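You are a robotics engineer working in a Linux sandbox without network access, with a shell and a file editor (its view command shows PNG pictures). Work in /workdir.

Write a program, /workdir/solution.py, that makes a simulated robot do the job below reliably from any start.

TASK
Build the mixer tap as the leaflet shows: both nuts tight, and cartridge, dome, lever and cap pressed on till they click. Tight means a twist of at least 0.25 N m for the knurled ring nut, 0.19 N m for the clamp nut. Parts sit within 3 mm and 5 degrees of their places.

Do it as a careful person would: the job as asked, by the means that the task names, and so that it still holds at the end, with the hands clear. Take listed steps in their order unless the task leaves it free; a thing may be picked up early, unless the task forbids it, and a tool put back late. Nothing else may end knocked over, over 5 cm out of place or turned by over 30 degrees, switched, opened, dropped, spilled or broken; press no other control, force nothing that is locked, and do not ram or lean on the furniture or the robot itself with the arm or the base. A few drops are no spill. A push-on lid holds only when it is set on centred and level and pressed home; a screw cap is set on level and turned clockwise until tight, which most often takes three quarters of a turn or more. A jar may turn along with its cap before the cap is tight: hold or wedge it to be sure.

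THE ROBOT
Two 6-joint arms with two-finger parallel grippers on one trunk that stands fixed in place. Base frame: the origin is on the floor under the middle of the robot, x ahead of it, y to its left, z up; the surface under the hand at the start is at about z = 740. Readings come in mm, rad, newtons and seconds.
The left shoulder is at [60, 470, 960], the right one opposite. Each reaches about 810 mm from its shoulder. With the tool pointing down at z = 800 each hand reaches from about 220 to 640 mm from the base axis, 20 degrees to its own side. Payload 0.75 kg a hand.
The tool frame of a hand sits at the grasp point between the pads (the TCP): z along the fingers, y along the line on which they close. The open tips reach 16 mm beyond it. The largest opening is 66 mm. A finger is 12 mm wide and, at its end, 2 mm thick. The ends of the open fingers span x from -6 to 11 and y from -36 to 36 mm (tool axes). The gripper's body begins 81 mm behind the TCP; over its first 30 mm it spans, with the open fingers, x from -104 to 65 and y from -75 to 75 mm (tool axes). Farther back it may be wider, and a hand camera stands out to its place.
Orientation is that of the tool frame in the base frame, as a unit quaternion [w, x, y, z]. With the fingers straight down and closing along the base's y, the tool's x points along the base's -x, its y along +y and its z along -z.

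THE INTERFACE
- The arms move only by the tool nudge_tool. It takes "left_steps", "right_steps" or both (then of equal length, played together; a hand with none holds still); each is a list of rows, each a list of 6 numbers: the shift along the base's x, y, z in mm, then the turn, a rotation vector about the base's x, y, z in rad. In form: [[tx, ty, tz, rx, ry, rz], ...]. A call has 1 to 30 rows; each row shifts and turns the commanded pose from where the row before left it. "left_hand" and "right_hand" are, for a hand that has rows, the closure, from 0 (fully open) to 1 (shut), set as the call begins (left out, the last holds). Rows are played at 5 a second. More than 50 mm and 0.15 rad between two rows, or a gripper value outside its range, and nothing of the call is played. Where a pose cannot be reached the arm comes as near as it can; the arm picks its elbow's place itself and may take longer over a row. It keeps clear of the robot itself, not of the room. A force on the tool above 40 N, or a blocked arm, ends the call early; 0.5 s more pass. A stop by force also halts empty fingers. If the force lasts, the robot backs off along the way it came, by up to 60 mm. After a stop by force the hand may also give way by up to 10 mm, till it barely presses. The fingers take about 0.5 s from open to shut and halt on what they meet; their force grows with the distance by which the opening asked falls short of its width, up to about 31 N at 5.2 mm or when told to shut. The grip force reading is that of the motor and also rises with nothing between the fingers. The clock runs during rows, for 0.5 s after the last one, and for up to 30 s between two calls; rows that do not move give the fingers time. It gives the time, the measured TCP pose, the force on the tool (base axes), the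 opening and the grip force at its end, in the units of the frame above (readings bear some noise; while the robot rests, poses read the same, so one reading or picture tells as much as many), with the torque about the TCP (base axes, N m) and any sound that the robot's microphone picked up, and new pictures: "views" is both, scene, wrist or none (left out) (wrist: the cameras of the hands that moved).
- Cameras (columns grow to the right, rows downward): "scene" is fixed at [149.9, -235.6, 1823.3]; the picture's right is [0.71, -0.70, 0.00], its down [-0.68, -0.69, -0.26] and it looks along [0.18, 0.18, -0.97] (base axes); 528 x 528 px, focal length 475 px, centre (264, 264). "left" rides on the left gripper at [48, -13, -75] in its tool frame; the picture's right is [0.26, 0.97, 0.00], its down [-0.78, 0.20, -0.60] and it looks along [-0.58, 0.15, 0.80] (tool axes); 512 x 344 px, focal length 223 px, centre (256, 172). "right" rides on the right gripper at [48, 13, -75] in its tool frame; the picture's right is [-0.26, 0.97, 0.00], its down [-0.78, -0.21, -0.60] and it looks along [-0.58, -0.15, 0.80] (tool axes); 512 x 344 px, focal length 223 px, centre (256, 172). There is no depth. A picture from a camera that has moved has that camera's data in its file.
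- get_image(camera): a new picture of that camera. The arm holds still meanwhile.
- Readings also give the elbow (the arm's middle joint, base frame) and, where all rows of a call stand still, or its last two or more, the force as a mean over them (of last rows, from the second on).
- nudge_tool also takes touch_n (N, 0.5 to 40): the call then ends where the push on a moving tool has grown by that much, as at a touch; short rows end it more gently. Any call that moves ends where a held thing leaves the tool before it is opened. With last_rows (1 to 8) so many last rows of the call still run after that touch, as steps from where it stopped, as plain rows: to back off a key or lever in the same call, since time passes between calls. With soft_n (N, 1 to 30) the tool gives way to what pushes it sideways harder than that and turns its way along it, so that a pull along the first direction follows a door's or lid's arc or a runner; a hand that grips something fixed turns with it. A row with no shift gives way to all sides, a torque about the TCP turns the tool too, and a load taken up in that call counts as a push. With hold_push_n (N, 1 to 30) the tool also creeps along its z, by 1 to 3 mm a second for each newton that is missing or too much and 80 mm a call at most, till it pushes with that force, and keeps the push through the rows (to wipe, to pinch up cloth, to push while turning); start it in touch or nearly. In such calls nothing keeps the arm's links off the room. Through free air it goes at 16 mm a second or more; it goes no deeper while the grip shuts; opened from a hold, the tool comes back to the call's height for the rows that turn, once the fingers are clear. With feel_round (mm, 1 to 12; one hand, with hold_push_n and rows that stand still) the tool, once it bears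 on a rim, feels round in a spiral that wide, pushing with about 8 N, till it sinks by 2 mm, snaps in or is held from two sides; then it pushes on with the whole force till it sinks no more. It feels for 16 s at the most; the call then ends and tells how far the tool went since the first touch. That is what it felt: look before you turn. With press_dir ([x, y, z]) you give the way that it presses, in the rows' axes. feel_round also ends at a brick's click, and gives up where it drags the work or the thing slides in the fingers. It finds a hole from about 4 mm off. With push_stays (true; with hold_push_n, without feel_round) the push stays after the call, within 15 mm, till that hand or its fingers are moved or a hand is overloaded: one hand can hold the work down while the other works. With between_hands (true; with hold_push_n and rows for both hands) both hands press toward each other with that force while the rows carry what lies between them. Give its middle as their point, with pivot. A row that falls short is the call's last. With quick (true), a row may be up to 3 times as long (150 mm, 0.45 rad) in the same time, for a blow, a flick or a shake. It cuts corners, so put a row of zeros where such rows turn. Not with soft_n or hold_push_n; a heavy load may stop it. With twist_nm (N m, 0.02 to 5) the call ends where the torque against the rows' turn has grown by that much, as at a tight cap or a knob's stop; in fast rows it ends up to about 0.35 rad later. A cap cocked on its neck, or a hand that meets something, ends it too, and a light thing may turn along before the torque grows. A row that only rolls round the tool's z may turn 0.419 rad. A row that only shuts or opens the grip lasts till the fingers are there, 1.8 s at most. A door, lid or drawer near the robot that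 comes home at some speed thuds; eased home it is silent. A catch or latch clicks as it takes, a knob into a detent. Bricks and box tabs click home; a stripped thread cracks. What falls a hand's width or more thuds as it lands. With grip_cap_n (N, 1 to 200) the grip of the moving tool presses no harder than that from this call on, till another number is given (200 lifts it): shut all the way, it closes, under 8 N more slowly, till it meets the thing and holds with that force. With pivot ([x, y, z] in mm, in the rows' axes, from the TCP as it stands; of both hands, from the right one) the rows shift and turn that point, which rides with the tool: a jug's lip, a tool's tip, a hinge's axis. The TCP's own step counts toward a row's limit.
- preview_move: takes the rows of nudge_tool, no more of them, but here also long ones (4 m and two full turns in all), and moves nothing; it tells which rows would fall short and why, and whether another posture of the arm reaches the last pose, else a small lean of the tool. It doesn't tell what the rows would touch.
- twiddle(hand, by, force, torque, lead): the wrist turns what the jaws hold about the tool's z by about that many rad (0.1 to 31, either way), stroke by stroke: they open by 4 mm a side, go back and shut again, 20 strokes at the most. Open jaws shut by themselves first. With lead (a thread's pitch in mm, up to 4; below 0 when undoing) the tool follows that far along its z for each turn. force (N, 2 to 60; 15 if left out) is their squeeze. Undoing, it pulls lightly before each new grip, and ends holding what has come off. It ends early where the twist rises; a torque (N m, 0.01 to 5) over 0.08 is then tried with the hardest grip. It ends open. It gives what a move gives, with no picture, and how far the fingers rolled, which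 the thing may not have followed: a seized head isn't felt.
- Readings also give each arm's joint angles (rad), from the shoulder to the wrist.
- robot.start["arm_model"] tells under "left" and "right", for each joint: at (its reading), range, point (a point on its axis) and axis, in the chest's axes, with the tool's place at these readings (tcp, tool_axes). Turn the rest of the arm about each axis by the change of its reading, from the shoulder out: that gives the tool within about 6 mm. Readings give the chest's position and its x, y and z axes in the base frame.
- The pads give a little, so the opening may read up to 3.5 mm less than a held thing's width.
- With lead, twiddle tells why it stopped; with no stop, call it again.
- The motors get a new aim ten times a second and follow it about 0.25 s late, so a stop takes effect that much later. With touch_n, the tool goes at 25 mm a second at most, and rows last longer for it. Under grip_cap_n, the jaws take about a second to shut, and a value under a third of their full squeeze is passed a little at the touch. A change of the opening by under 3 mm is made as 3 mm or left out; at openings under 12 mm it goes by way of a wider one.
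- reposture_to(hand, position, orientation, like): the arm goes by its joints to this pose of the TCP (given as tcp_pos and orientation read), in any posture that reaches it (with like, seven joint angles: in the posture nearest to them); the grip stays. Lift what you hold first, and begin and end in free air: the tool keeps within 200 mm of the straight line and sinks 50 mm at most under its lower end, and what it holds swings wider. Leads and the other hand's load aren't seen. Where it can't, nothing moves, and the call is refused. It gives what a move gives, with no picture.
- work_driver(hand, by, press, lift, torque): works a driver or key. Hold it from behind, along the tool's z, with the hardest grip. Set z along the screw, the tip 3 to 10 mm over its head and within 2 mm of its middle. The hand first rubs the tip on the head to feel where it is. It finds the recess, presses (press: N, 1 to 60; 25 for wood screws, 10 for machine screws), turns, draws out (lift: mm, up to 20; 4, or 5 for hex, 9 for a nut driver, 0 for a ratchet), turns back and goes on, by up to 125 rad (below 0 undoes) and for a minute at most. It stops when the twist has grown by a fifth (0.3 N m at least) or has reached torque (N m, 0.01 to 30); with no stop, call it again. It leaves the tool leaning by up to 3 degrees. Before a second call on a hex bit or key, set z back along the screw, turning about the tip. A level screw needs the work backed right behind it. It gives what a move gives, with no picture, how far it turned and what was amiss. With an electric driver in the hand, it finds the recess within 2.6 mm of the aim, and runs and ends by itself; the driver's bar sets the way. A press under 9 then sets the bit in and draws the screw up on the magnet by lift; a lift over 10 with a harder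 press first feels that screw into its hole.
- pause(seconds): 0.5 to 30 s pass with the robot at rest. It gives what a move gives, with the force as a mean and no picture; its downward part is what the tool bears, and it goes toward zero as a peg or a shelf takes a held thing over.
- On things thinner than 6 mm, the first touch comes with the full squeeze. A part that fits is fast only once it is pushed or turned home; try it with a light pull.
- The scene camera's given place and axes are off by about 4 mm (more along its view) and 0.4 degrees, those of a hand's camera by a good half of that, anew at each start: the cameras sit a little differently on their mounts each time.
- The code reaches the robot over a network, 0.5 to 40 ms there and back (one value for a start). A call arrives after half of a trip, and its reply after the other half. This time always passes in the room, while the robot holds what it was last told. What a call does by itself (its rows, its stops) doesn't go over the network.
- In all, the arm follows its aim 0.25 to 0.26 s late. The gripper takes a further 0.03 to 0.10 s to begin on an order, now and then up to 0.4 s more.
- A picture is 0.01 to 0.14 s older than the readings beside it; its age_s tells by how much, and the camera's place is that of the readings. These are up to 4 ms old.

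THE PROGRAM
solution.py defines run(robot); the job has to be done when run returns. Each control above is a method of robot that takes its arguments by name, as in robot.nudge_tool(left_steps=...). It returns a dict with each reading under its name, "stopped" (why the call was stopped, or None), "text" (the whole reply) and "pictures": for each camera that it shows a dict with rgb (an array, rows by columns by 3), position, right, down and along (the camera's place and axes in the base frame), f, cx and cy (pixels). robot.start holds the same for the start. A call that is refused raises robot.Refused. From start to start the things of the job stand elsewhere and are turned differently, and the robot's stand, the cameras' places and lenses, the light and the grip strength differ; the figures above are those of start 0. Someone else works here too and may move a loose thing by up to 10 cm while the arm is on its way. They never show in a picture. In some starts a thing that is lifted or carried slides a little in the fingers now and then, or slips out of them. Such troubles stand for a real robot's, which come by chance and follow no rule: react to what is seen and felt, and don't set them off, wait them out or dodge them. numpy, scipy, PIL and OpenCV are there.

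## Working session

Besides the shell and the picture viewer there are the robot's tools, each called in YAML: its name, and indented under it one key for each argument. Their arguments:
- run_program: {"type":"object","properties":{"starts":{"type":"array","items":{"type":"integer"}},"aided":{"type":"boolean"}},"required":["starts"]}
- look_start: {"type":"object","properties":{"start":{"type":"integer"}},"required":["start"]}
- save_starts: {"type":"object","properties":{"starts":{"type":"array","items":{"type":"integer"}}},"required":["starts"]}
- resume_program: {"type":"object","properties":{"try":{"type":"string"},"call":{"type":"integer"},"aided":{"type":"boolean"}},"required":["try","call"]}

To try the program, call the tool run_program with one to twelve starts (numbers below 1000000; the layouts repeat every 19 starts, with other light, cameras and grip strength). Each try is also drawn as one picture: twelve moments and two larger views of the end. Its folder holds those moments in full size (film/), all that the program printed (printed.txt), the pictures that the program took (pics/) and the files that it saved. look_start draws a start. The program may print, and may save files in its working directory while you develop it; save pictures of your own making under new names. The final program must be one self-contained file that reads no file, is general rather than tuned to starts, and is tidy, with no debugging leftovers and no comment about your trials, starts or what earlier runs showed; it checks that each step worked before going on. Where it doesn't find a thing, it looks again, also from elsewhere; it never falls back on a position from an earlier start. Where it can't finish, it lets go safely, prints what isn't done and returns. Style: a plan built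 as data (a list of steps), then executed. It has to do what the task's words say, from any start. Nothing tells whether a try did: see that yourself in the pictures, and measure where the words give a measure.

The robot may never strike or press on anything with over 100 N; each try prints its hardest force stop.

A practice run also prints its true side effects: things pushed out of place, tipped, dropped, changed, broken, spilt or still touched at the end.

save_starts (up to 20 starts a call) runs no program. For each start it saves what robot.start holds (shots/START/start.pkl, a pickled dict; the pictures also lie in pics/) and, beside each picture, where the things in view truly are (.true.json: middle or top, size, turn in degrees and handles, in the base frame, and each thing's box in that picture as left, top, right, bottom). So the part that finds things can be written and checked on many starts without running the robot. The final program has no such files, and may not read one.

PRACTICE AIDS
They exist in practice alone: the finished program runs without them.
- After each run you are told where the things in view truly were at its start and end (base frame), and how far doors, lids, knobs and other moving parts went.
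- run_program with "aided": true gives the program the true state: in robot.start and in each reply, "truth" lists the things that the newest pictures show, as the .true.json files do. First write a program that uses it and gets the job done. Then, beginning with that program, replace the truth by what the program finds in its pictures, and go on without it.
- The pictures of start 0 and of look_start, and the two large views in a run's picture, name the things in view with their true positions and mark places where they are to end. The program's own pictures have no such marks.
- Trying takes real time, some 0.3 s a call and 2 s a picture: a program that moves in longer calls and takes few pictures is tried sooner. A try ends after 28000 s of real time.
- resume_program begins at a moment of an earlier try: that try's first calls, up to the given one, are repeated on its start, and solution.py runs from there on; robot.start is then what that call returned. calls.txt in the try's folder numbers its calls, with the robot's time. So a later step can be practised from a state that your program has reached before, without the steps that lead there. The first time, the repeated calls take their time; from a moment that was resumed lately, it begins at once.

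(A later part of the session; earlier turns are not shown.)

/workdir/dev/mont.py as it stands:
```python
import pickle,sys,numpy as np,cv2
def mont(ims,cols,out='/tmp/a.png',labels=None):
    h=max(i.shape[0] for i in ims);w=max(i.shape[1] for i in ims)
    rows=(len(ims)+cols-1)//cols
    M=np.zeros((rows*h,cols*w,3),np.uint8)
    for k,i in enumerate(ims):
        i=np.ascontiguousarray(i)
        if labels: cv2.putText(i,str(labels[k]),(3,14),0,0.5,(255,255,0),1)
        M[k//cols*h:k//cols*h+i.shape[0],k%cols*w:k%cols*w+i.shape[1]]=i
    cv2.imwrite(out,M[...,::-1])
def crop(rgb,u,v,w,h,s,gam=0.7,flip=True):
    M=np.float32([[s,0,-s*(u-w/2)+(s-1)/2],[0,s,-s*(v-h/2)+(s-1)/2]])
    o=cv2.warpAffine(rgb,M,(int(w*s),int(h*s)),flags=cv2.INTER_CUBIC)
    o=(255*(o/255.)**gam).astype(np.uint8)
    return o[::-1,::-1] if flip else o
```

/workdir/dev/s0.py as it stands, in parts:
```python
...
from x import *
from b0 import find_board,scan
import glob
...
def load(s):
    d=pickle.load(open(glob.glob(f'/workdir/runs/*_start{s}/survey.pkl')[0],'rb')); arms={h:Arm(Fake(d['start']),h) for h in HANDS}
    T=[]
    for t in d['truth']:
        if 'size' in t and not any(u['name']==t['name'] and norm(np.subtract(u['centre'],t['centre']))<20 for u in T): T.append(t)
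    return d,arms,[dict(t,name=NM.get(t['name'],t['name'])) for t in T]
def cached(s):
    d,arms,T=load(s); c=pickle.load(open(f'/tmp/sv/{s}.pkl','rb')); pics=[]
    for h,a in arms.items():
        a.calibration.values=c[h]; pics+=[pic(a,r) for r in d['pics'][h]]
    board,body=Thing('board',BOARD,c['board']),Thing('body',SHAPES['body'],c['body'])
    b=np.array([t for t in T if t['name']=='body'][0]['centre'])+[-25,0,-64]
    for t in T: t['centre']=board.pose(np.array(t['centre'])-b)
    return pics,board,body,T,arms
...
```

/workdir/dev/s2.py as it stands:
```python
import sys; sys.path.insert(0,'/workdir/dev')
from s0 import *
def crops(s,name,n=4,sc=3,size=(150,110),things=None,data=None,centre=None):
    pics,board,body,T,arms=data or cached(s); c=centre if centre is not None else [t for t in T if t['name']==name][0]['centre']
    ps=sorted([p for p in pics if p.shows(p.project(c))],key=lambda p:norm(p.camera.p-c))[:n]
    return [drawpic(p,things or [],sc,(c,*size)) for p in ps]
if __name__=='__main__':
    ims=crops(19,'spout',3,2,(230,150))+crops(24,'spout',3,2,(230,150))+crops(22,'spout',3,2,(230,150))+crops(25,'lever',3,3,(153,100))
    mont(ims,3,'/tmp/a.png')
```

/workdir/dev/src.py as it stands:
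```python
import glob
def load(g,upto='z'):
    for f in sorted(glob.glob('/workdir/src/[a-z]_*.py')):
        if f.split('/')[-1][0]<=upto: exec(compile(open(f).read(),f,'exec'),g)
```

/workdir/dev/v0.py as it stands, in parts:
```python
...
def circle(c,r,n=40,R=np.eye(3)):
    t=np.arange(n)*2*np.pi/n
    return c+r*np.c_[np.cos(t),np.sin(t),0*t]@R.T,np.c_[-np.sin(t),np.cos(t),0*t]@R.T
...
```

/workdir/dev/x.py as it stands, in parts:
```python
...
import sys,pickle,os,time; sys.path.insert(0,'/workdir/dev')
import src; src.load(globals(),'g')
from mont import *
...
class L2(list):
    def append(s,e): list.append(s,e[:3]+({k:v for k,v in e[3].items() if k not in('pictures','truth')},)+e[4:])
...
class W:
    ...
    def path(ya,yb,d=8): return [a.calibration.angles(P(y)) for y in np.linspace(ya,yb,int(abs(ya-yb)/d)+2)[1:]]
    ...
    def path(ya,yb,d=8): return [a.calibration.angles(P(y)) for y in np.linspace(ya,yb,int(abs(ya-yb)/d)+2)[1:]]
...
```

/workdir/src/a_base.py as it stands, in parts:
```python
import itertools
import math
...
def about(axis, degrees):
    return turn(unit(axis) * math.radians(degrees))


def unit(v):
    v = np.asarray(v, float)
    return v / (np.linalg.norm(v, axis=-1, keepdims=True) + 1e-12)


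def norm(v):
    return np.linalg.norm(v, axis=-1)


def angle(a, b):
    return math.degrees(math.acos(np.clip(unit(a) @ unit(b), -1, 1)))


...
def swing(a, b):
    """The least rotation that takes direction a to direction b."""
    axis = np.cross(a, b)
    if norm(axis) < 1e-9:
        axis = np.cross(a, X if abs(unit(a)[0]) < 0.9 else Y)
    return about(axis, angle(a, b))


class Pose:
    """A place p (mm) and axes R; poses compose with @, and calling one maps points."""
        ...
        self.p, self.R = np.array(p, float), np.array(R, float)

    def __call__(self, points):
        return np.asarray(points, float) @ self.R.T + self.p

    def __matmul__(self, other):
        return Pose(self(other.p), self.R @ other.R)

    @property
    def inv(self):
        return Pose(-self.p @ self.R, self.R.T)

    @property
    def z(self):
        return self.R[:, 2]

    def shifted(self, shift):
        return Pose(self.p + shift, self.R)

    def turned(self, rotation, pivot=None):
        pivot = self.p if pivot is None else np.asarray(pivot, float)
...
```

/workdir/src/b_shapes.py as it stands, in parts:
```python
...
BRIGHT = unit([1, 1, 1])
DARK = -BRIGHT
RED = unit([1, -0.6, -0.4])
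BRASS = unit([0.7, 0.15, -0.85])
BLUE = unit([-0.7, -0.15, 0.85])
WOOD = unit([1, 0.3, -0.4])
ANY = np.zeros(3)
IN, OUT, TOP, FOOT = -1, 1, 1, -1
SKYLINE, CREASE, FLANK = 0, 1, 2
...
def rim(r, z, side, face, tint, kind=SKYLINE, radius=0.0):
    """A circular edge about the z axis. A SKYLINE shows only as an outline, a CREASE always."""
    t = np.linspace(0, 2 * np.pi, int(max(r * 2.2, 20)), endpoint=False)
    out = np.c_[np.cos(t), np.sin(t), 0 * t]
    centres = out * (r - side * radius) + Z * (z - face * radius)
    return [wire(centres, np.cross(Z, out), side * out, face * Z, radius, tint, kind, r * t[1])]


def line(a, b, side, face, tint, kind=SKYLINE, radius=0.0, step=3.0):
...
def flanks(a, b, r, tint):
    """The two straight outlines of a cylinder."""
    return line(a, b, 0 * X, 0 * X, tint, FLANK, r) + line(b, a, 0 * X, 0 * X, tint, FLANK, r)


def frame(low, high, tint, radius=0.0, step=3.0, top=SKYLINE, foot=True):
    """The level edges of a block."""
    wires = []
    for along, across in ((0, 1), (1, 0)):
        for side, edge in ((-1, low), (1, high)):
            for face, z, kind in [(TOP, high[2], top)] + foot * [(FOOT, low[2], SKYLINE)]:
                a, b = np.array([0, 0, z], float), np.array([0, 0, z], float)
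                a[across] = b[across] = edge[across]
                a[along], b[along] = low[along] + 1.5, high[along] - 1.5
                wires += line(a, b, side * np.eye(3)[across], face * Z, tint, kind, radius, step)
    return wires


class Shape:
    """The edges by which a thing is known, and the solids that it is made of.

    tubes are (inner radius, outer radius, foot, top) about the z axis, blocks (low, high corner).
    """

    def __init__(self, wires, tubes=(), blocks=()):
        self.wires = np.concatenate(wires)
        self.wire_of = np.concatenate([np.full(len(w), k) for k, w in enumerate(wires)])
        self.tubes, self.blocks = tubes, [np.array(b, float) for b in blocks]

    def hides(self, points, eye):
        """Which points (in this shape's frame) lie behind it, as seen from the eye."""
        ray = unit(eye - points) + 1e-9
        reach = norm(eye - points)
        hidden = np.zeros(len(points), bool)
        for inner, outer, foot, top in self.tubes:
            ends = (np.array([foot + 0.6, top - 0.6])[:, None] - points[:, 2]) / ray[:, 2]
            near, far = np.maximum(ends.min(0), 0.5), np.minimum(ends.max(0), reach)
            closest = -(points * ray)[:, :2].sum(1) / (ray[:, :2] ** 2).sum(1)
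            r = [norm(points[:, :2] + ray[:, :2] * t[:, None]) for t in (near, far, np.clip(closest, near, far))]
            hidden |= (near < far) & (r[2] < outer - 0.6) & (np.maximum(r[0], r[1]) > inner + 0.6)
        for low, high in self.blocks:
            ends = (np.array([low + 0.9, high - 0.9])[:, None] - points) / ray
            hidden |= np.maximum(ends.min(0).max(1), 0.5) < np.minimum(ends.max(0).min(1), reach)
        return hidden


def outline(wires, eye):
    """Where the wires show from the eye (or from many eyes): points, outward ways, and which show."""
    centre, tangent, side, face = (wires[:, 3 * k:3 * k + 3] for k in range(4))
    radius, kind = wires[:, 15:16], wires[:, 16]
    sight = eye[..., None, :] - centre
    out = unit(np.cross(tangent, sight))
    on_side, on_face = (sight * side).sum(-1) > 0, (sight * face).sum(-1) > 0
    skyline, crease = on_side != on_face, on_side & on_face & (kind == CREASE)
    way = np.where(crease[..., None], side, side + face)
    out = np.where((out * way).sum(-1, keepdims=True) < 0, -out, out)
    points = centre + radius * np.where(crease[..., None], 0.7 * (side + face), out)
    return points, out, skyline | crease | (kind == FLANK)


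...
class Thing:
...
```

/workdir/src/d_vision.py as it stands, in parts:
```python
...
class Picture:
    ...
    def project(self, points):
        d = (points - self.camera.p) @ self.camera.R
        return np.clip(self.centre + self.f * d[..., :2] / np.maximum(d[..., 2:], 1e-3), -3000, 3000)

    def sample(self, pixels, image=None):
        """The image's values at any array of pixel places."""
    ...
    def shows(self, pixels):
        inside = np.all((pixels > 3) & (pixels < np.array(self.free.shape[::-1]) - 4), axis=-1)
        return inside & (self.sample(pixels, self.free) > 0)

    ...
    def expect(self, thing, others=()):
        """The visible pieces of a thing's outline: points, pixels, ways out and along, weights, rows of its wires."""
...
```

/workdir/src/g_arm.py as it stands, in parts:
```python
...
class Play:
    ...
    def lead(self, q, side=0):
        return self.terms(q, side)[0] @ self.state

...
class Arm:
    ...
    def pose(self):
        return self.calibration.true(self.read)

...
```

View /tmp/a.png

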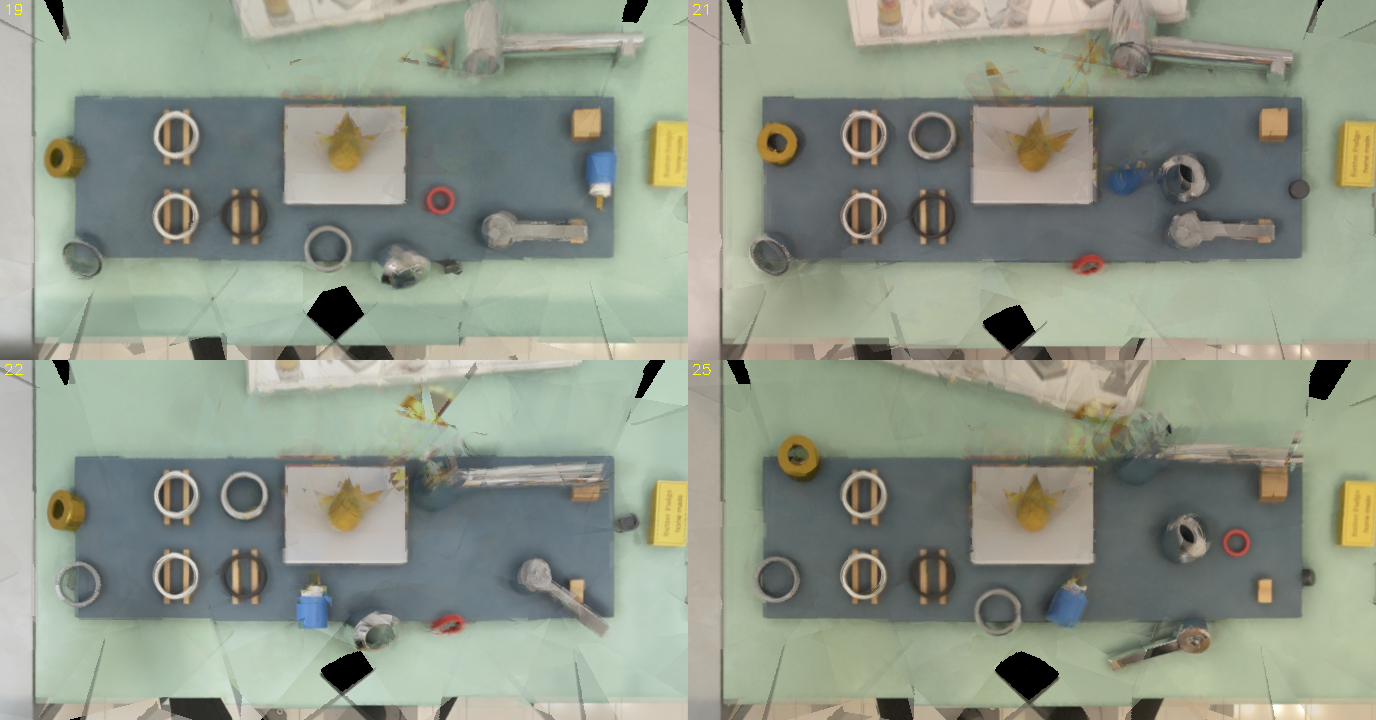

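```bash
cd /workdir; export OMP_NUM_THREADS=1 OPENBLAS_NUM_THREADS=1
cat > /tmp/t.py <<'E'
import sys; sys.path.insert(0,'/workdir/dev')
from s2 import *
ims=[]
for s in (19,21):
    D=cached(s); pics,board,body,T,arms=D; t=[t for t in T if t['name']=='spout'][0]; print(t)
    ex=about(Z,t['yaw'])@X; ex=unit(ex+Z*0.085); ez=np.cross(ex,Z); ez=unit(ez*np.sign(ez[0])); R=np.c_[ex,np.cross(ez,ex),ez]
    th=Thing('spout',SHAPES['spout'],Pose(t['centre']-R@[-86,0,31],R))
    # ortho in the spout's xz plane
    xs,zs=np.arange(40,-215,-.25),np.arange(75,-10,-.25); G=th.pose(np.stack([xs[None]+0*zs[:,None],0*xs[None]+0*zs[:,None],zs[:,None]+0*xs[None]],-1))
    ps=sorted([p for p in pics if p.shows(p.project(t['centre']))],key=lambda p:angle(p.camera.p-t['centre'],Z))[:2]
    for p in ps:
        im=(255*(p.sample(p.project(G))/255).clip(0,1)**.7).astype(np.uint8).copy(); print(th.pose.inv(p.camera.p))
        for x in range(-200,41,20):
            for z in range(0,71,10): cv2.circle(im,(int((40-x)*4),int((75-z)*4)),1,(255,0,0),-1)
        ims.append(im)
mont(ims[:3],1)
E
python3 /tmp/t.py
```

```text
{'name': 'spout', 'centre': array([ 586.65, -303.84,  760.23]), 'size': [56.0, 228.0, 62.0], 'yaw': 88.0, 'tilt': 90, 'foot_top_z': [724.0, 798.0]}
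[ -61.28  255.07 -105.15]
[ -55.78  253.42 -142.51]
{'name': 'spout', 'centre': array([ 614.  , -301.68,  759.35]), 'size': [56.0, 228.0, 62.0], 'yaw': 80.0, 'tilt': 90, 'foot_top_z': [724.0, 798.0]}
[-129.91  255.23  -96.72]
[-124.62  253.41 -135.63]
```

View /tmp/a.png

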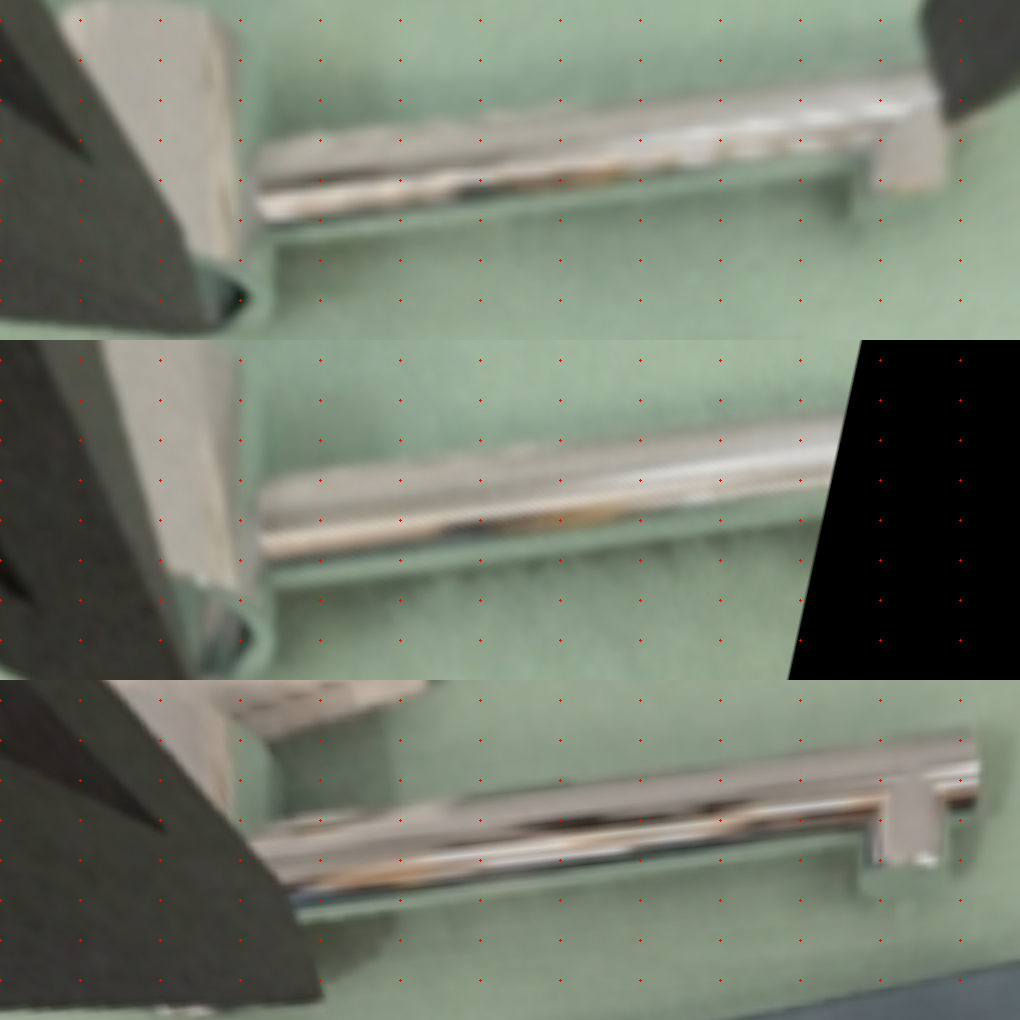

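```bash
cd /workdir; export OMP_NUM_THREADS=1 OPENBLAS_NUM_THREADS=1
python3 - <<'E'
s=open('src/b_shapes.py').read()
a=s.index('class Shape:'); b=s.index('def outline(')
new='''def steps(first, last, step):
    return np.linspace(first, last, int(abs(last - first) / step) + 2)


def grid(*axes):
    return np.stack(np.meshgrid(*axes, indexing="ij"), -1).reshape(-1, len(axes))


class Tube:
    """A hollow or full cylinder about the z axis of a pose."""

    def __init__(self, inner, outer, foot, top, pose=Pose()):
        self.inner, self.outer, self.foot, self.top, self.pose, self.back = inner, outer, foot, top, pose, pose.inv

    def hides(self, points, eye):
        points, eye = self.back(points), self.back(eye)
        ray = unit(eye - points) + 1e-9
        ends = (np.array([self.foot + 0.6, self.top - 0.6])[:, None] - points[:, 2]) / ray[:, 2]
        near, far = np.maximum(ends.min(0), 0.5), np.minimum(ends.max(0), norm(eye - points))
        closest = -(points * ray)[:, :2].sum(1) / (ray[:, :2] ** 2).sum(1)
        r = [norm(points[:, :2] + ray[:, :2] * t[:, None]) for t in (near, far, np.clip(closest, near, far))]
        return (near < far) & (r[2] < self.outer - 0.6) & (np.maximum(r[0], r[1]) > self.inner + 0.6)

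    def depth(self, points):
        points = self.back(points)
        r, z = norm(points[..., :2]), points[..., 2]
        return np.min([self.outer - r, r - (self.inner or -99), z - self.foot, self.top - z], axis=0)

    def surface(self, step):
        circles = [(self.outer, z) for z in steps(self.foot, self.top, step)]
        circles += [(r, z) for r in steps(self.inner, self.outer, step)[:-1] for z in (self.foot, self.top)]
        return self.pose([(r * math.cos(t), r * math.sin(t), z) for r, z in circles
                          for t in steps(0, 2 * np.pi, step / (r + step))[1:]])


def rod(a, b, r):
    return Tube(0, r, 0, norm(np.subtract(b, a)), Pose(a, swing(Z, np.subtract(b, a))))


class Block:
    def __init__(self, low, high):
        self.low, self.high = np.array(low, float), np.array(high, float)

    def hides(self, points, eye):
        ends = (np.array([self.low + 0.9, self.high - 0.9])[:, None] - points) / (unit(eye - points) + 1e-9)
        return np.maximum(ends.min(0).max(1), 0.5) < np.minimum(ends.max(0).min(1), norm(eye - points))

    def depth(self, points):
        return np.minimum(points - self.low, self.high - points).min(-1)

    def surface(self, step):
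        points = grid(*(steps(a, b, step) for a, b in zip(self.low, self.high)))
        return points[self.depth(points) < 1e-6]


class Shape:
    """The edges by which a thing is known, the solids that it is made of, and its centre of mass."""

    def __init__(self, wires, solids, centre=(0, 0, 0)):
        self.wires, self.solids, self.centre = np.concatenate(wires), solids, np.array(centre, float)

    def hides(self, points, eye):
        """Which points (in this shape's frame) lie behind it, as seen from the eye."""
        return np.any([solid.hides(points, eye) for solid in self.solids], axis=0)

    def depth(self, points):
        """How deep points lie inside it."""
        return np.max([solid.depth(points) for solid in self.solids], axis=0)

    @functools.cache
    def surface(self, step):
        points = np.concatenate([solid.surface(step) for solid in self.solids])
        return points[self.depth(points) < 0.5]

    @functools.cached_property
    def radius(self):
        return norm(self.surface(4) - self.centre).max()


'''
s=s[:a]+new+s[b:]
s+='''
    @property
    def centre(self):
        return self.pose(self.shape.centre)
'''
open('src/b_shapes.py','w').write(s)
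s=open('src/a_base.py').read().replace('import itertools','import functools\nimport itertools'); open('src/a_base.py','w').write(s)
E
cat > src/c_models.py <<'E'


# ---------------------------------------------------------------- the board and the tap's parts
# Each part's frame has its origin in the middle of its foot and z up, as it sits on the tap.

TABLE_Z, BOARD_Z = 740.0, 756.0
SLAB = Block((-105, -340, -16), (105, 340, 0))
RAILS = [Block((x - 34, y + dy - 3.5, 0), (x + 34, y + dy + 3.5, 7))
         for x, y in ((-50, 125), (-50, 210), (50, 210)) for dy in (-12, 12)]
RESTS = [Block((46, -325, 0), (78, -293, 21)), Block((-81, -301, 0), (-55, -283, 14))]
BOARD = Shape(frame(SLAB, DARK, 2.5, 8) + sum((frame(b, WOOD, 0.5) for b in RAILS + RESTS), []), [SLAB] + RAILS + RESTS)
PLATE = Block((-60, -75, 0), (60, 75, 14))
PIPE = np.array([(-27, 0, 27.5), (-202, 0, 50.3)])

SHAPES = {
    "body": Shape(frame(PLATE, BRIGHT, 1.0, 5, CREASE, False) + flanks((0, 0, 16), (0, 0, 100), 22, BRASS)
                  + rim(17.7, 127.6, IN, TOP, ANY, CREASE) + rim(20.2, 127.6, OUT, TOP, BRASS),
                  [PLATE, Tube(0, 22, 14, 97), Tube(17.7, 22, 97, 112), Tube(17.7, 20.2, 112, 128)], (0, 0, 20)),
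    "base seal": Shape(rim(28, 5, OUT, TOP, DARK, radius=0.8) + rim(28, 0, OUT, FOOT, DARK, radius=0.8)
                       + rim(23, 5, IN, TOP, DARK, radius=1.2) + rim(23, 0, IN, FOOT, DARK, radius=1.2),
                       [Tube(23, 28, 0, 5)], (0, 0, 2.5)),
    "base ring": Shape(rim(22.7, 12, IN, TOP, BRIGHT, CREASE) + rim(29.5, 10, OUT, TOP, BRIGHT, CREASE),
                       [Tube(22.7, 29.5, 0, 10), Tube(22.7, 27, 10, 12)], (0, 0, 5.5)),
    "slide ring": Shape(rim(27.5, 7, OUT, TOP, BRIGHT) + rim(27.4, 0.2, OUT, FOOT, BRIGHT)
                        + rim(23, 6.7, IN, TOP, BRIGHT) + rim(23.1, 0.8, IN, FOOT, BRIGHT),
                        [Tube(23, 27.5, 0, 7)], (0, 0, 3.5)),
    "spout": Shape(rim(22.6, 55.5, IN, TOP, BRIGHT, CREASE) + rim(28, 55.7, OUT, TOP, BRIGHT, CREASE)
                   + rim(28, 0, OUT, FOOT, ANY, CREASE) + rim(22.6, 0, IN, FOOT, ANY, CREASE)
                   + flanks((0, 0, 2), (0, 0, 54), 27, ANY) + flanks(*PIPE, 10.5, ANY)
                   + flanks((-186, 0, 36), (-186, 0, 22), 10, ANY),
                   [Tube(22.6, 28, 0, 56), rod(*PIPE, 11.5), rod((-186, 0, 46), (-186, 0, 21), 11.5)], (-60, 0, 33)),
    "ring nut": Shape(rim(23, 11.7, IN, TOP, BRIGHT, CREASE) + rim(27.9, 11.7, OUT, TOP, BRIGHT, CREASE),
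                      [Tube(23, 27.9, 0, 12)], (0, 0, 6)),
    "cartridge": Shape(flanks((0, 0, 2), (0, 0, 36), 17.5, BLUE) + rim(17.5, 0.5, OUT, FOOT, BLUE, radius=1)
                       + rim(17.5, 36.8, OUT, TOP, BLUE, radius=1) + rim(12, 49.7, OUT, TOP, BRIGHT, radius=1)
                       + flanks((0, 0, 40), (0, 0, 49), 12, BRIGHT)
                       + flanks((0, 0, 53), (0, 0, 67), 4.4, BRASS) + rim(4.4, 68.5, OUT, TOP, BRASS),
                       [Tube(0, 17.5, 0, 38), Tube(0, 12, 38, 50.5), Tube(0, 4.4, 50.5, 69)], (0, 0, 24)),
    "clamp nut": Shape(rim(24.7, 20.3, OUT, TOP, BRASS, CREASE, 1) + rim(12.3, 21, IN, TOP, BRASS, CREASE)
                       + rim(24.5, 0.3, OUT, FOOT, BRASS, CREASE) + rim(21, 0, IN, FOOT, BRASS, CREASE),
                       [Tube(21, 24.5, 0, 18), Tube(12.3, 24.5, 18, 21)], (0, 0, 13)),
    "limiter ring": Shape(rim(16, 8, OUT, TOP, RED) + rim(15.7, 0, OUT, FOOT, RED)
                          + rim(12.3, 8, IN, TOP, RED) + rim(12.7, 0.6, IN, FOOT, RED), [Tube(12.4, 16, 0, 8)], (0, 0, 4)),
    "dome": Shape(rim(16.4, 32, IN, TOP, BRIGHT, CREASE) + rim(28, 24.8, OUT, TOP, BRIGHT, CREASE)
                  + rim(28, 0, OUT, FOOT, ANY, CREASE) + rim(25, 0, IN, FOOT, ANY, CREASE),
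                  [Tube(25, 28, 0, 25), Tube(16.4, 25, 25, 28), Tube(16.4, 20, 28, 32)], (0, 0, 17)),
    "lever": Shape(rim(21.9, 19.5, OUT, TOP, ANY, CREASE) + rim(7.8, 25.7, OUT, TOP, ANY, CREASE)
                   + rim(22, 0, OUT, FOOT, ANY, CREASE)
                   + line((-25, 9, 19.6), (-108, 9, 19.6), Y, Z, ANY, CREASE)
                   + line((-25, -9, 19.6), (-108, -9, 19.6), -Y, Z, ANY, CREASE)
                   + line((-110, -8, 19.6), (-110, 8, 19.6), -X, Z, ANY, CREASE),
                   [Tube(0, 22, 0, 20), Tube(0, 7.8, 20, 27), Block((-110, -9, 14), (-20, 9, 20))], (-16, 0, 12)),
    "cap": Shape(rim(12.1, 10.2, OUT, TOP, DARK, radius=1) + rim(12, 0, OUT, FOOT, DARK)
                 + flanks((0, 0, 1), (0, 0, 9), 12, DARK), [Tube(8, 12, 0, 7), Tube(0, 12, 7, 10.5)], (0, 0, 6)),
}
E
sed -i 's/^def frame(low, high, tint/def frame(block, tint/; s/^    wires = \[\]$/    wires, low, high = [], block.low, block.high/' src/b_shapes.py
cat > /tmp/t.py <<'E'
import sys; sys.path.insert(0,'/workdir/dev')
from s2 import *
ims=crops(22,'cap',3,6,(56,44))+crops(26,'cap',3,6,(56,44))+crops(20,'cap',3,6,(56,44))+crops(24,'cap',3,6,(56,44))+crops(19,'cap',2,6,(56,44))+crops(25,'cap',2,6,(56,44))
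mont(ims,4)
E
python3 /tmp/t.py
```

```text
(no output)
```

View /tmp/a.png

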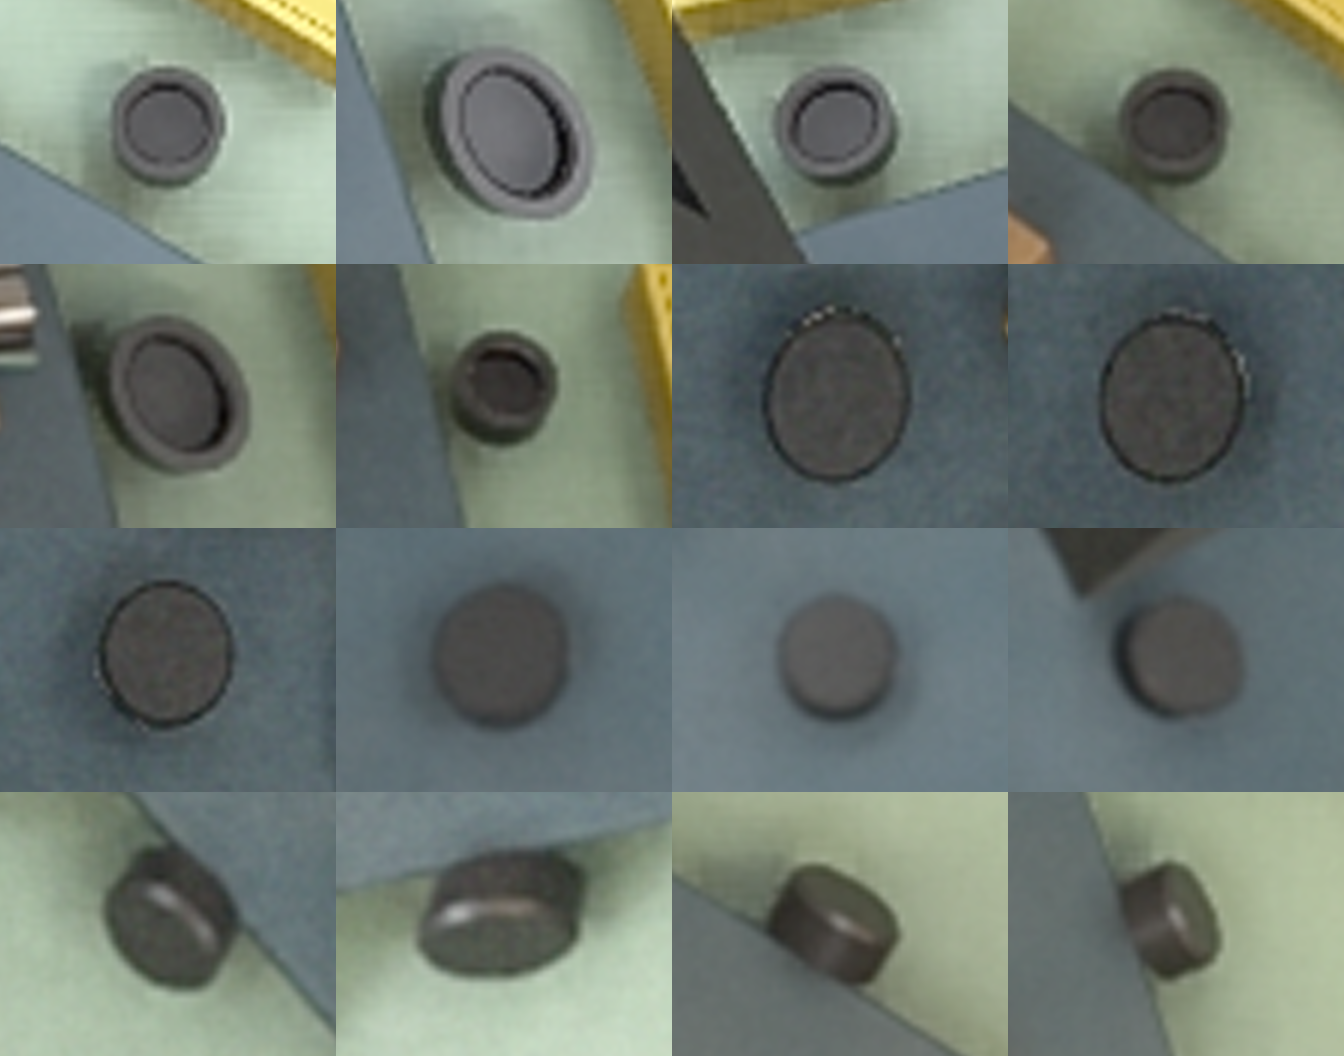

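```bash
cd /workdir; export OMP_NUM_THREADS=1 OPENBLAS_NUM_THREADS=1
sed -i 's/ + flanks((0, 0, 1), (0, 0, 9), 12, DARK), \[Tube(8, 12, 0, 7), Tube(0, 12, 7, 10.5)\], (0, 0, 6)),/ + rim(8.6, 0, IN, FOOT, ANY, CREASE) + flanks((0, 0, 1), (0, 0, 9), 12, DARK),\n                 [Tube(8.6, 12, 0, 7), Tube(0, 12, 7, 10.5)], (0, 0, 6)),/' src/c_models.py
cat > /tmp/t.py <<'E'
import sys; sys.path.insert(0,'/workdir/dev')
from s2 import *
A={}
def tone(c): l=np.log(c+4); return np.stack([l[...,0]-l[...,1],l[...,2]-l[...,1],l[...,1]],-1)
for s in range(19,29):
    pics,board,body,T,arms=cached(s)
    for ps in (pics[:len(pics)//2-1],pics[len(pics)//2+1:]):
        G=board.pose(grid(steps(-95,95,10),steps(-330,330,10),[0])); ref=np.median(np.concatenate([tone(p.sample(p.project(G)))[p.shows(p.project(G))] for p in ps]),0); A.setdefault('ref',[]).append(ref[None])
        def add(n,P):
            for p in ps:
                u=p.project(P); ok=p.shows(u)&(norm(P-p.camera.p)<380); A.setdefault(n,[]).append((tone(p.sample(u))-ref)[ok])
        add('board',board.pose(grid(steps(-95,95,10),steps(255,280,10),[0]))); add('table',board.pose(grid(steps(-200,-160,10),steps(-330,330,10),[-16]))); add('table2',board.pose(grid(steps(110,130,10),steps(100,330,10),[-16])))
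        add('plate',body.pose(grid(steps(-50,-30,10),steps(-60,60,10),[14]))); add('wood',board.pose(grid(steps(-70,-30,10),[198,222],[7])))
        for t in T:
            n=t['name']; r={'base seal':25.5,'base ring':25,'slide ring':25,'ring nut':25,'limiter ring':14,'clamp nut':18,'cap':6,'dome':20,'lever':0,'cartridge':0}.get(n)
            if r is None: continue
            if n=='cartridge':
                if t['tilt']: add(n,(t['centre']+np.array([[0,0,10.]])))
                continue
            if t['tilt'] not in(0,180): continue
            a=np.linspace(0,6,12); add(n,t['centre']+np.c_[r*np.cos(a),r*np.sin(a),0*a+t['size'][2]/2-(7 if n=='lever' else 1)])
for n,v in A.items():
    v=np.concatenate(v); print('%-13s'%n,len(v),*[np.percentile(v[:,k],[10,50,90]) for k in range(3)])
E
python3 /tmp/t.py
```

```text
ref           20 [-0.16 -0.14 -0.06] [-0.02  0.02  0.08] [4.18 4.28 4.47]
board         5055 [-0.07 -0.03 -0.01] [-0.    0.03  0.05] [-0.22  0.01  0.12]
table         9354 [-0.05 -0.01  0.02] [-0.24 -0.21 -0.17] [0.4  0.77 0.9 ]
table2        5052 [-0.08 -0.04 -0.01] [-0.24 -0.2  -0.01] [-0.07  0.52  0.73]
plate         4167 [0.13 0.17 0.21] [-0.14 -0.09 -0.03] [0.53 0.67 0.98]
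wood          630 [0.2  0.39 0.48] [-0.52 -0.45 -0.14] [0.07 0.36 0.77]
base seal     679 [0.13 0.18 0.26] [-0.19 -0.09 -0.05] [-0.75 -0.6  -0.49]
base ring     675 [0.13 0.16 0.18] [-0.12 -0.08 -0.05] [0.36 0.6  0.74]
slide ring    1499 [0.15 0.17 0.19] [-0.13 -0.11 -0.08] [0.82 0.95 1.06]
limiter ring  307 [0.89 1.16 1.29] [-0.15 -0.11 -0.06] [-0.51 -0.28  0.04]
cartridge     32 [-0.33 -0.18  0.04] [0.15 0.35 0.43] [0.11 0.26 0.41]
lever         360 [0.16 0.19 0.23] [-0.18 -0.13 -0.09] [-0.04  0.33  0.51]
ring nut      294 [0.11 0.14 0.17] [-0.12 -0.08 -0.02] [-0.07  0.48  1.  ]
clamp nut     317 [0.39 0.43 0.45] [-1.29 -1.22 -1.16] [0.18 0.3  0.51]
dome          185 [0.12 0.16 0.21] [-0.16 -0.09 -0.04] [-0.01  0.51  0.81]
cap           339 [0.14 0.16 0.19] [-0.09 -0.06 -0.04] [-0.61 -0.42 -0.13]
```

```bash
cd /workdir; export OMP_NUM_THREADS=1 OPENBLAS_NUM_THREADS=1
cat > src/h_space.py <<'E'


# ---------------------------------------------------------------- the workplace as a map of heights

LOW, HIGH = np.array([-260.0, -480.0]), np.array([260.0, 480.0])    # the mapped area, in the board's frame


class Relief:
    """The height of what stands at each place on and around the board."""

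    CELL = 2.0
    SIZE = ((HIGH - LOW) / CELL).astype(int)

    def __init__(self, board, heights=None):
        self.board, self.back = board, board.inv
        self.heights = np.full(self.SIZE, TABLE_Z, np.float32) if heights is None else heights

    def cells(self, points):
        local = points[..., :2] @ self.back.R[:2, :2].T + (self.back.p[:2] - LOW)
        return tuple(np.clip((local[..., k] / self.CELL).astype(int), 0, self.SIZE[k] - 1) for k in (0, 1))

    def places(self):
        """The middle of each cell, at its height."""
        local = LOW + (grid(*map(np.arange, self.SIZE)) + 0.5) * self.CELL
        return np.c_[self.board(np.c_[local, 0 * local[:, 0]])[:, :2], self.heights.ravel()].reshape(*self.SIZE, 3)

    def at(self, points):
        return self.heights[self.cells(points)]

    def plus(self, things, margin=0):
        """This relief with things added, each made wider by the margin."""
        tops = np.zeros_like(self.heights)
        for thing in things:
            points = thing.pose(thing.shape.surface(1.5))
            np.maximum.at(tops, self.cells(points), points[:, 2])
        return Relief(self.board, np.maximum(self.heights, widened(tops, margin)))

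    def lift(self, points):
        """By how much a body's points would have to rise to be clear of it."""
        return (self.at(points) - points[..., 2]).max(-1)


def widened(image, margin):
    size = 2 * round(margin / Relief.CELL) + 1
    return cv2.dilate(image, cv2.getStructuringElement(cv2.MORPH_ELLIPSE, (size, size)))


def bare_ground(board):
    ground = Relief(board)
    local = board.inv(ground.places())[..., :2]
    for block in BOARD.solids:
        ground.heights[np.all((local > block.low[:2]) & (local < block.high[:2]), -1)] = BOARD_Z + block.high[2]
    return ground


def come_to_rest(shape, centres, axes, ground, strides=(14, 14, 14, 14, 7, 7, 3.5, 2, 1)):
    """Tips a shape, from each of the axes, till its centre of mass lies lowest at each of the places. Returns poses."""
    points = (shape.surface(max(4, shape.radius / 7)) - shape.centre).astype(np.float32)
    centres, axes = np.array(centres, np.float32) * [1, 1, 0], np.array(axes, np.float32)
    ways = [ground.board.R @ about(Z, yaw) @ X for yaw in range(0, 360, 45)]
    heights = ground.lift(points @ axes.swapaxes(1, 2) + centres[:, None])
    busy = np.arange(len(axes))
    for k, stride in enumerate(strides):
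        tried = np.array([about(way, stride) for way in ways], np.float32)[:, None] @ axes[busy]
        lifts = ground.lift(points @ tried.swapaxes(2, 3) + centres[busy, None])
        best, each = lifts.argmin(0), np.arange(len(busy))
        lower = lifts[best, each] < heights[busy] - 0.02
        axes[busy[lower]], heights[busy[lower]] = tried[best, each][lower], lifts[best, each][lower]
        busy = busy[lower] if strides[k + 1:k + 2] == (stride,) else np.arange(len(axes))
    return [Pose(centre + Z * height - R @ shape.centre, R) for centre, height, R in zip(centres, heights, axes)]


@functools.cache
def stances(name):
    """The ways in which a part can lie on a flat top (z = 0), as poses with its centre of mass over the origin."""
    shape, flat = SHAPES[name], Relief(Pose(), np.zeros(Relief.SIZE, np.float32))
    axes = [np.eye(3), about(X, 90), about(X, -90), about(X, 180)]
    poses = come_to_rest(shape, np.zeros((4, 3)), axes, flat, (4, 4, 4, 4, 2, 2, 1, 1, 0.5, 0.5))
    return dict(zip(("upright", "on its side", "on its other side", "upside down"), poses))
E
cat > src/i_find.py <<'E'


# ---------------------------------------------------------------- finding things

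PALE, BLACK, SCARLET, YELLOW, AZURE, EVERY = range(6)
COLOURS = {"base seal": BLACK, "cap": BLACK, "limiter ring": SCARLET, "clamp nut": YELLOW, "cartridge": AZURE}
POINTED = ("spout", "lever")                            # the other parts are round
EITHER_WAY_UP = ("base seal", "slide ring", "ring nut", "limiter ring")
LEAFLET_FOOT = np.array([(0, y, 0) for y in np.linspace(-210, 210, 40)])
LEAFLET_SLOPE = 2.1     # the steepest that it stands


def find_board(pictures):
    """Tries the board's outline all over the table."""
    shifts, slopes, options = grid(np.arange(-200, 201, 8), np.arange(-280, 281, 10), [0]), {}, []
    for yaw in range(-30, 31, 3):
        board, scores = Thing("board", BOARD, Pose([430, 0, BOARD_Z], about(Z, yaw))), 0
        for picture in pictures:
            points, _, normals, _, weights, rows = (values[::5] for values in picture.expect(board))
            slopes[picture] = slopes.get(picture) or picture.slopes(2.0)
            rise = picture.rise(slopes[picture], picture.project(points + shifts[:, None]), normals, BOARD.wires[rows, 12:15])
            scores = scores + np.clip(rise * 16, 0, 1) @ weights
        options.append((scores.max(), board.pose.shifted(shifts[scores.argmax()])))
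    board.pose = max(options, key=lambda option: option[0])[1]
    return board, fit(board, pictures, ON_A_SURFACE, (8, 5, 3, 2))


def tones(colours):
    """Redness, blueness and lightness."""
    red, green, blue = np.moveaxis(np.log(colours + 4), -1, 0)
    return np.stack([red - green, blue - green, green], -1)


def board_tone(pictures, board):
    points = board.pose(grid(steps(-95, 95, 10), steps(-330, 330, 10), [0]))
    return np.median(np.concatenate([tones(p.sample(p.project(points)))[p.shows(p.project(points))] for p in pictures]), 0)


class Haze:
    """For each point in the space over the table: the share of the pictures that show each colour there."""

    LAYER, LAYERS = 6.0, 13

    def __init__(self, pictures, ground):
        self.ground, size = ground, tuple(Relief.SIZE[::-1])
        votes = np.zeros((2, self.LAYERS, *Relief.SIZE, 3), np.float32)
        corners = grid([0, size[1]], [0, size[0]])
        for picture in pictures:
            red, blue, light = np.moveaxis(tones(picture.image) - picture.board_tone, -1, 0)
            grey = (red > 0.075) & (red < 0.32) & (blue > -0.4)
            masks = [grey & (light > -0.35), grey & (light < 0), red > 0.7, (blue < -0.7) & (red < 0.7), blue > 0.15, red < 9]
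            pixels = grid(*map(np.arange, red.shape))[:, ::-1]
            rays = unit(np.c_[pixels - picture.centre, np.full(len(pixels), picture.f)]) @ picture.camera.R[2]
            weight = picture.free * np.clip(-rays - 0.45, 0, 1).reshape(red.shape) * (250 / (picture.camera.p[2] - TABLE_Z)) ** 2
            halves = [(np.stack(half, -1) * weight[..., None]).astype(np.float32) for half in (masks[:3], masks[3:])]
            for layer in range(self.LAYERS):
                local = np.c_[LOW + (corners + 0.5) * Relief.CELL, np.full(4, TABLE_Z - BOARD_Z + layer * self.LAYER)]
                seen = (ground.board(local) - picture.camera.p) @ picture.camera.R
                lens = np.array([[picture.f, 0, picture.centre[0]], [0, picture.f, picture.centre[1]], Z])
                plane = lens @ np.c_[(seen[1] - seen[0]) / size[0], (seen[2] - seen[0]) / size[1], seen[0]]
                ahead = (plane[2, 0] * np.arange(size[0]) + plane[2, 1] * np.arange(size[1])[:, None] + plane[2, 2]) > 0
                for total, half in zip(votes, halves):
                    total[layer] += cv2.warpPerspective(half, plane, size, flags=cv2.WARP_INVERSE_MAP + 1) * ahead[..., None]
        votes = np.moveaxis(votes, -1, 1).reshape(6, *votes.shape[1:-1])
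        self.shares, self.seen = votes[:EVERY] / (votes[EVERY] + 0.02), votes[EVERY, 2] > 0.05

    def at(self, colour, points):
        layers = np.clip(np.rint((points[..., 2] - TABLE_Z) / self.LAYER).astype(int), 0, self.LAYERS - 1)
        return self.shares[(colour, layers, *self.ground.cells(points))]

    def contrast(self, colour, points, ways):
        """How much more of a colour there is inside an outline than outside."""
        return (self.at(colour, points - 2 * ways) - self.at(colour, points + 4 * ways)).mean(-1)


def find_leaflet(haze):
    """The leaflet's foot, a pale straight edge behind the board. Returns the heights of the leaflet."""
    ground, options = haze.ground, []
    shifts = ground.board(grid(steps(105, 250, 3), steps(-200, 200, 8), [TABLE_Z - BOARD_Z]))
    ends = np.array([(x, y, 1.7 * x) for x in (5, 10, 15, 20) for y in (-210, 210)])
    points, ways = np.r_[LEAFLET_FOOT, ends], np.r_[LEAFLET_FOOT * 0 - X, unit(ends * Y)] * 1.5
    for yaw in np.arange(-24, 24.1, 1.5):
        R = ground.board.R @ about(Z, yaw)
        scores = haze.contrast(PALE, points @ R.T + shifts[:, None], ways @ R.T)
        options.append((scores.max(), Pose(shifts[scores.argmax()], R)))
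    score, foot = max(options, key=lambda option: option[0])
    local = foot.inv(ground.places())
    return TABLE_Z + np.clip(local[..., 0] * LEAFLET_SLOPE, 0, 280) * (abs(local[..., 1]) < 220) * (score > 0.15)


def skyline(shape, axes, count=48):
    """Points on a shape's outline as seen from above, and the ways outward, in its own frame."""
    eye = axes.T @ Z * 400 + shape.centre
    points, ways, shown = outline(shape.wires, eye)
    rows = np.flatnonzero(shown & ~shape.hides(points + ways * 0.5, eye) & (shape.depth(points + 4 * ways) < 0))
    rows = rows[np.linspace(0, len(rows) - 1, count).astype(int)]
    return points[rows], ways[rows]


def guesses(name, haze, free, count):
    """The poses, each at rest, in which a part's outline fits the haze best. `free` marks the cells to try."""
    shape, colour, ground, found = SHAPES[name], COLOURS.get(name, PALE), haze.ground, []
    hazy = widened((haze.shares[colour].max(0) > 0.45).astype(np.uint8) * free, min(shape.radius, 28))
    places = ground.places()[::2, ::2][(hazy * free)[::2, ::2] > 0]
    for stance, rest in stances(name).items():
        spins = name in POINTED or "side" in stance
        if stance == "on its other side" and name not in POINTED or stance == "upside down" and name in EITHER_WAY_UP:
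            continue
        points, ways = skyline(shape, rest.R)
        turns = np.array([about(Z, yaw) for yaw in steps(0, 360, 360 if not spins else min(15, 600 / shape.radius))[1 + (not spins):]])
        scores = np.array([haze.contrast(colour, rest(points) @ R.T + places[:, None], ways @ (R @ rest.R).T) for R in turns])
        which, where = np.unravel_index(np.argsort(-scores, None)[:count * (12 if spins else 60)], scores.shape)
        for pose in come_to_rest(shape, places[where], turns[which] @ rest.R, ground):
            found.append((haze.contrast(colour, pose(points), ways @ pose.R.T), stance, pose))
    kept = []
    for score, stance, pose in sorted(found, key=lambda guess: -guess[0]):
        marks = pose([shape.centre, shape.centre + 20 * Z] + [-shape.radius * X] * (name in POINTED))
        if len(kept) < count and all(norm(marks - other).max() > 9 for other, _ in kept):
            kept.append((marks, pose))
    return [pose for _, pose in kept]


def best_views(thing, pictures, count):
    """The pictures that show most of a thing's outline."""
    points = thing.pose(thing.shape.wires[::6, :3])
    merits = [(p.shows(p.project(points)) / norm(points - p.camera.p)).sum() for p in pictures]
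    return [pictures[k] for k in np.argsort(merits)[::-1][:count] if merits[k] > 0]


def examine(thing, pictures, ground, others=(), spans=(5, 3, 2)):
    """Fits a part that lies at rest. Returns the share of its outline that is seen, and how much outline that is."""
    shape = thing.shape
    for turn_spread, some in ((8, spans[:-1]), (3, spans[-1:])):
        pose = come_to_rest(shape, [thing.centre], [thing.pose.R], ground)[0]
        level = np.ptp(ground.at(pose(shape.surface(4)))) < 1
        spread = (5, 5, 0.4, 0.4, 0.4, 8) if level else (5, 5, 2.5, turn_spread, turn_spread, 8)
        thing.pose = pose if level or turn_spread == 8 else thing.pose
        share = fit(thing, pictures, spread, some, others, pose)
    return share, sum(p.expect(thing, others)[4].sum() for p in pictures)


def clash(a, b):
    near = norm(a.centre - b.centre) < a.shape.radius + b.shape.radius
    if not near:
        return False
    points = b.pose.inv(a.pose(a.shape.surface(4)))
    return norm(a.centre - b.centre) < 20 or (b.shape.depth(points) > 0).mean() > 0.04


def find_parts(names, pictures, haze, free, known):
    """Returns those of the named parts that are found in the free cells, clear of the known things."""
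    options, found = [], []
    for name in dict.fromkeys(names):
        for pose in guesses(name, haze, free, 10 if name not in COLOURS else 5):
            thing = Thing(name, SHAPES[name], pose)
            share, amount = examine(thing, best_views(thing, pictures, 5), haze.ground, known[:2])
            options.append((share, amount, thing))
    OPTIONS[:] = options
    for share, amount, thing in sorted(options, key=lambda option: -(option[0] - 0.3) * option[1] ** 0.35):
        wanted = names.count(thing.name) > sum(other.name == thing.name for other in found)
        if share > 0.3 and wanted and not any(clash(thing, other) for other in found + known[1:]):
            found.append(thing)
    return found
E
sed -i "s/src.load(globals(),'g')/src.load(globals(),'z'); OPTIONS=[]/" dev/x.py
sed -i 's/^from b0 import find_board,scan$//' dev/s0.py
cat > dev/s3.py <<'E'
import sys; sys.path.insert(0,'/workdir/dev')
from s2 import *
NAMES=['base seal','base ring','slide ring','slide ring','spout','ring nut','cartridge','clamp nut','limiter ring','dome','lever','cap']
def bbc(t):
    P=t.shape.surface(4); return t.pose((P.min(0)+P.max(0))/2)
def prep(s):
    pics,board,body,T,arms=D=cached(s); n=len(load(s)[0]['pics']['left'])
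    for ps in (pics[:n],pics[n:]):
        tone=board_tone(ps,board)
        for p in ps: p.board_tone=tone
    ground=bare_ground(board.pose).plus([body]); haze=Haze(pics,ground); leaf=find_leaflet(haze)
    free=((leaf<TABLE_Z+5)&(ground.heights<800)&haze.seen).astype(np.uint8)
    return D,haze,leaf,free
def report(s,found,T):
    out=[]
    for t in T:
        if t['name'] not in NAMES: continue
        c=[f for f in found if f.name==t['name']]; f=min(c,key=lambda f:norm(bbc(f)-t['centre'])) if c else None
        d=norm(bbc(f)-t['centre']) if f else 999; tl=angle(f.pose.z,Z) if f else 0
        if t['name'] in EITHER_WAY_UP: tl=min(tl,180-tl)
        o=[o for o in OPTIONS if o[2] is f]; rival=max([o2[0] for o2 in OPTIONS if o2[2].name==t['name'] and all(norm(o2[2].centre-g.centre)>15 for g in c)]+[0])
        bad=d>3 or abs(tl-t['tilt'])>4
        if bad:
            near=[o2[0] for o2 in OPTIONS if o2[2].name==t['name'] and norm(bbc(o2[2])-t['centre'])<6]
            out.append('\n   BAD %s d%.1f tilt %.0f/%d sh %.2f near %s\n'%(t['name'],d,tl,t['tilt'],o[0][0] if o else 0,np.round(near,2)))
        else: out.append('%s %.1f/%.2f/%.2f'%(t['name'][:5],d,o[0][0],rival))
    print(s,' '.join(out))
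if __name__=='__main__':
    ims=[]
    for s in map(int,sys.argv[1:]):
        t0=time.process_time(); (pics,board,body,T,arms),haze,leaf,free=prep(s); t1=time.process_time()
        found=find_parts(NAMES,pics,haze,free,[board,body]); print('cpu %.1f %.1f'%(t1-t0,time.process_time()-t1),end=' '); report(s,found,T)
        im=np.clip(np.stack([haze.shares[PALE,3]+haze.shares[SCARLET,3]+haze.shares[YELLOW,4],haze.shares[PALE,3]+haze.shares[YELLOW,4]+haze.shares[BLACK,4],haze.shares[PALE,3]+haze.shares[AZURE,5]],-1)*200+(1-free[...,None])*[0,0,55],0,255).astype(np.uint8)
        for f in found: im[haze.ground.cells(f.pose(f.shape.wires[::3,:3]))]=(255,0,255)
        ims.append(cv2.resize(im[::-1,::-1],None,fx=1.4,fy=1.4))
    mont(ims,2)
E
python3 dev/s3.py 19 22
```

```text
cpu 4.6 129.9 19 base  0.2/0.60/0.23 base  1.3/0.73/0.75 
   BAD slide ring d100.0 tilt 0/0 sh 0.87 near [0.85]
 spout 2.3/0.44/0.20 slide 0.8/0.87/0.85 limit 1.2/0.81/0.28 
   BAD ring nut d129.5 tilt 1/25 sh 0.94 near []
 cartr 1.4/0.77/0.00 clamp 1.1/0.65/0.21 
   BAD dome d999.0 tilt 0/32 sh 0.00 near []
 lever 1.2/0.68/0.26 
   BAD cap d213.6 tilt 90/53 sh 0.50 near [0.17]

cpu 3.5 121.7 22 base  0.4/0.70/0.10 base  0.2/0.89/0.79 
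   BAD slide ring d100.1 tilt 0/0 sh 0.86 near [0.84]
 spout 2.2/0.67/0.40 slide 0.5/0.86/0.84 
   BAD limiter ring d21.2 tilt 88/53 sh 0.30 near []
 
   BAD ring nut d122.4 tilt 0/0 sh 0.95 near [0.76]
 cartr 1.9/0.46/0.06 clamp 0.8/0.66/0.19 dome 0.5/0.64/0.34 
   BAD lever d67.0 tilt 177/0 sh 0.57 near []
 
   BAD cap d748.7 tilt 90/180 sh 0.57 near []
```

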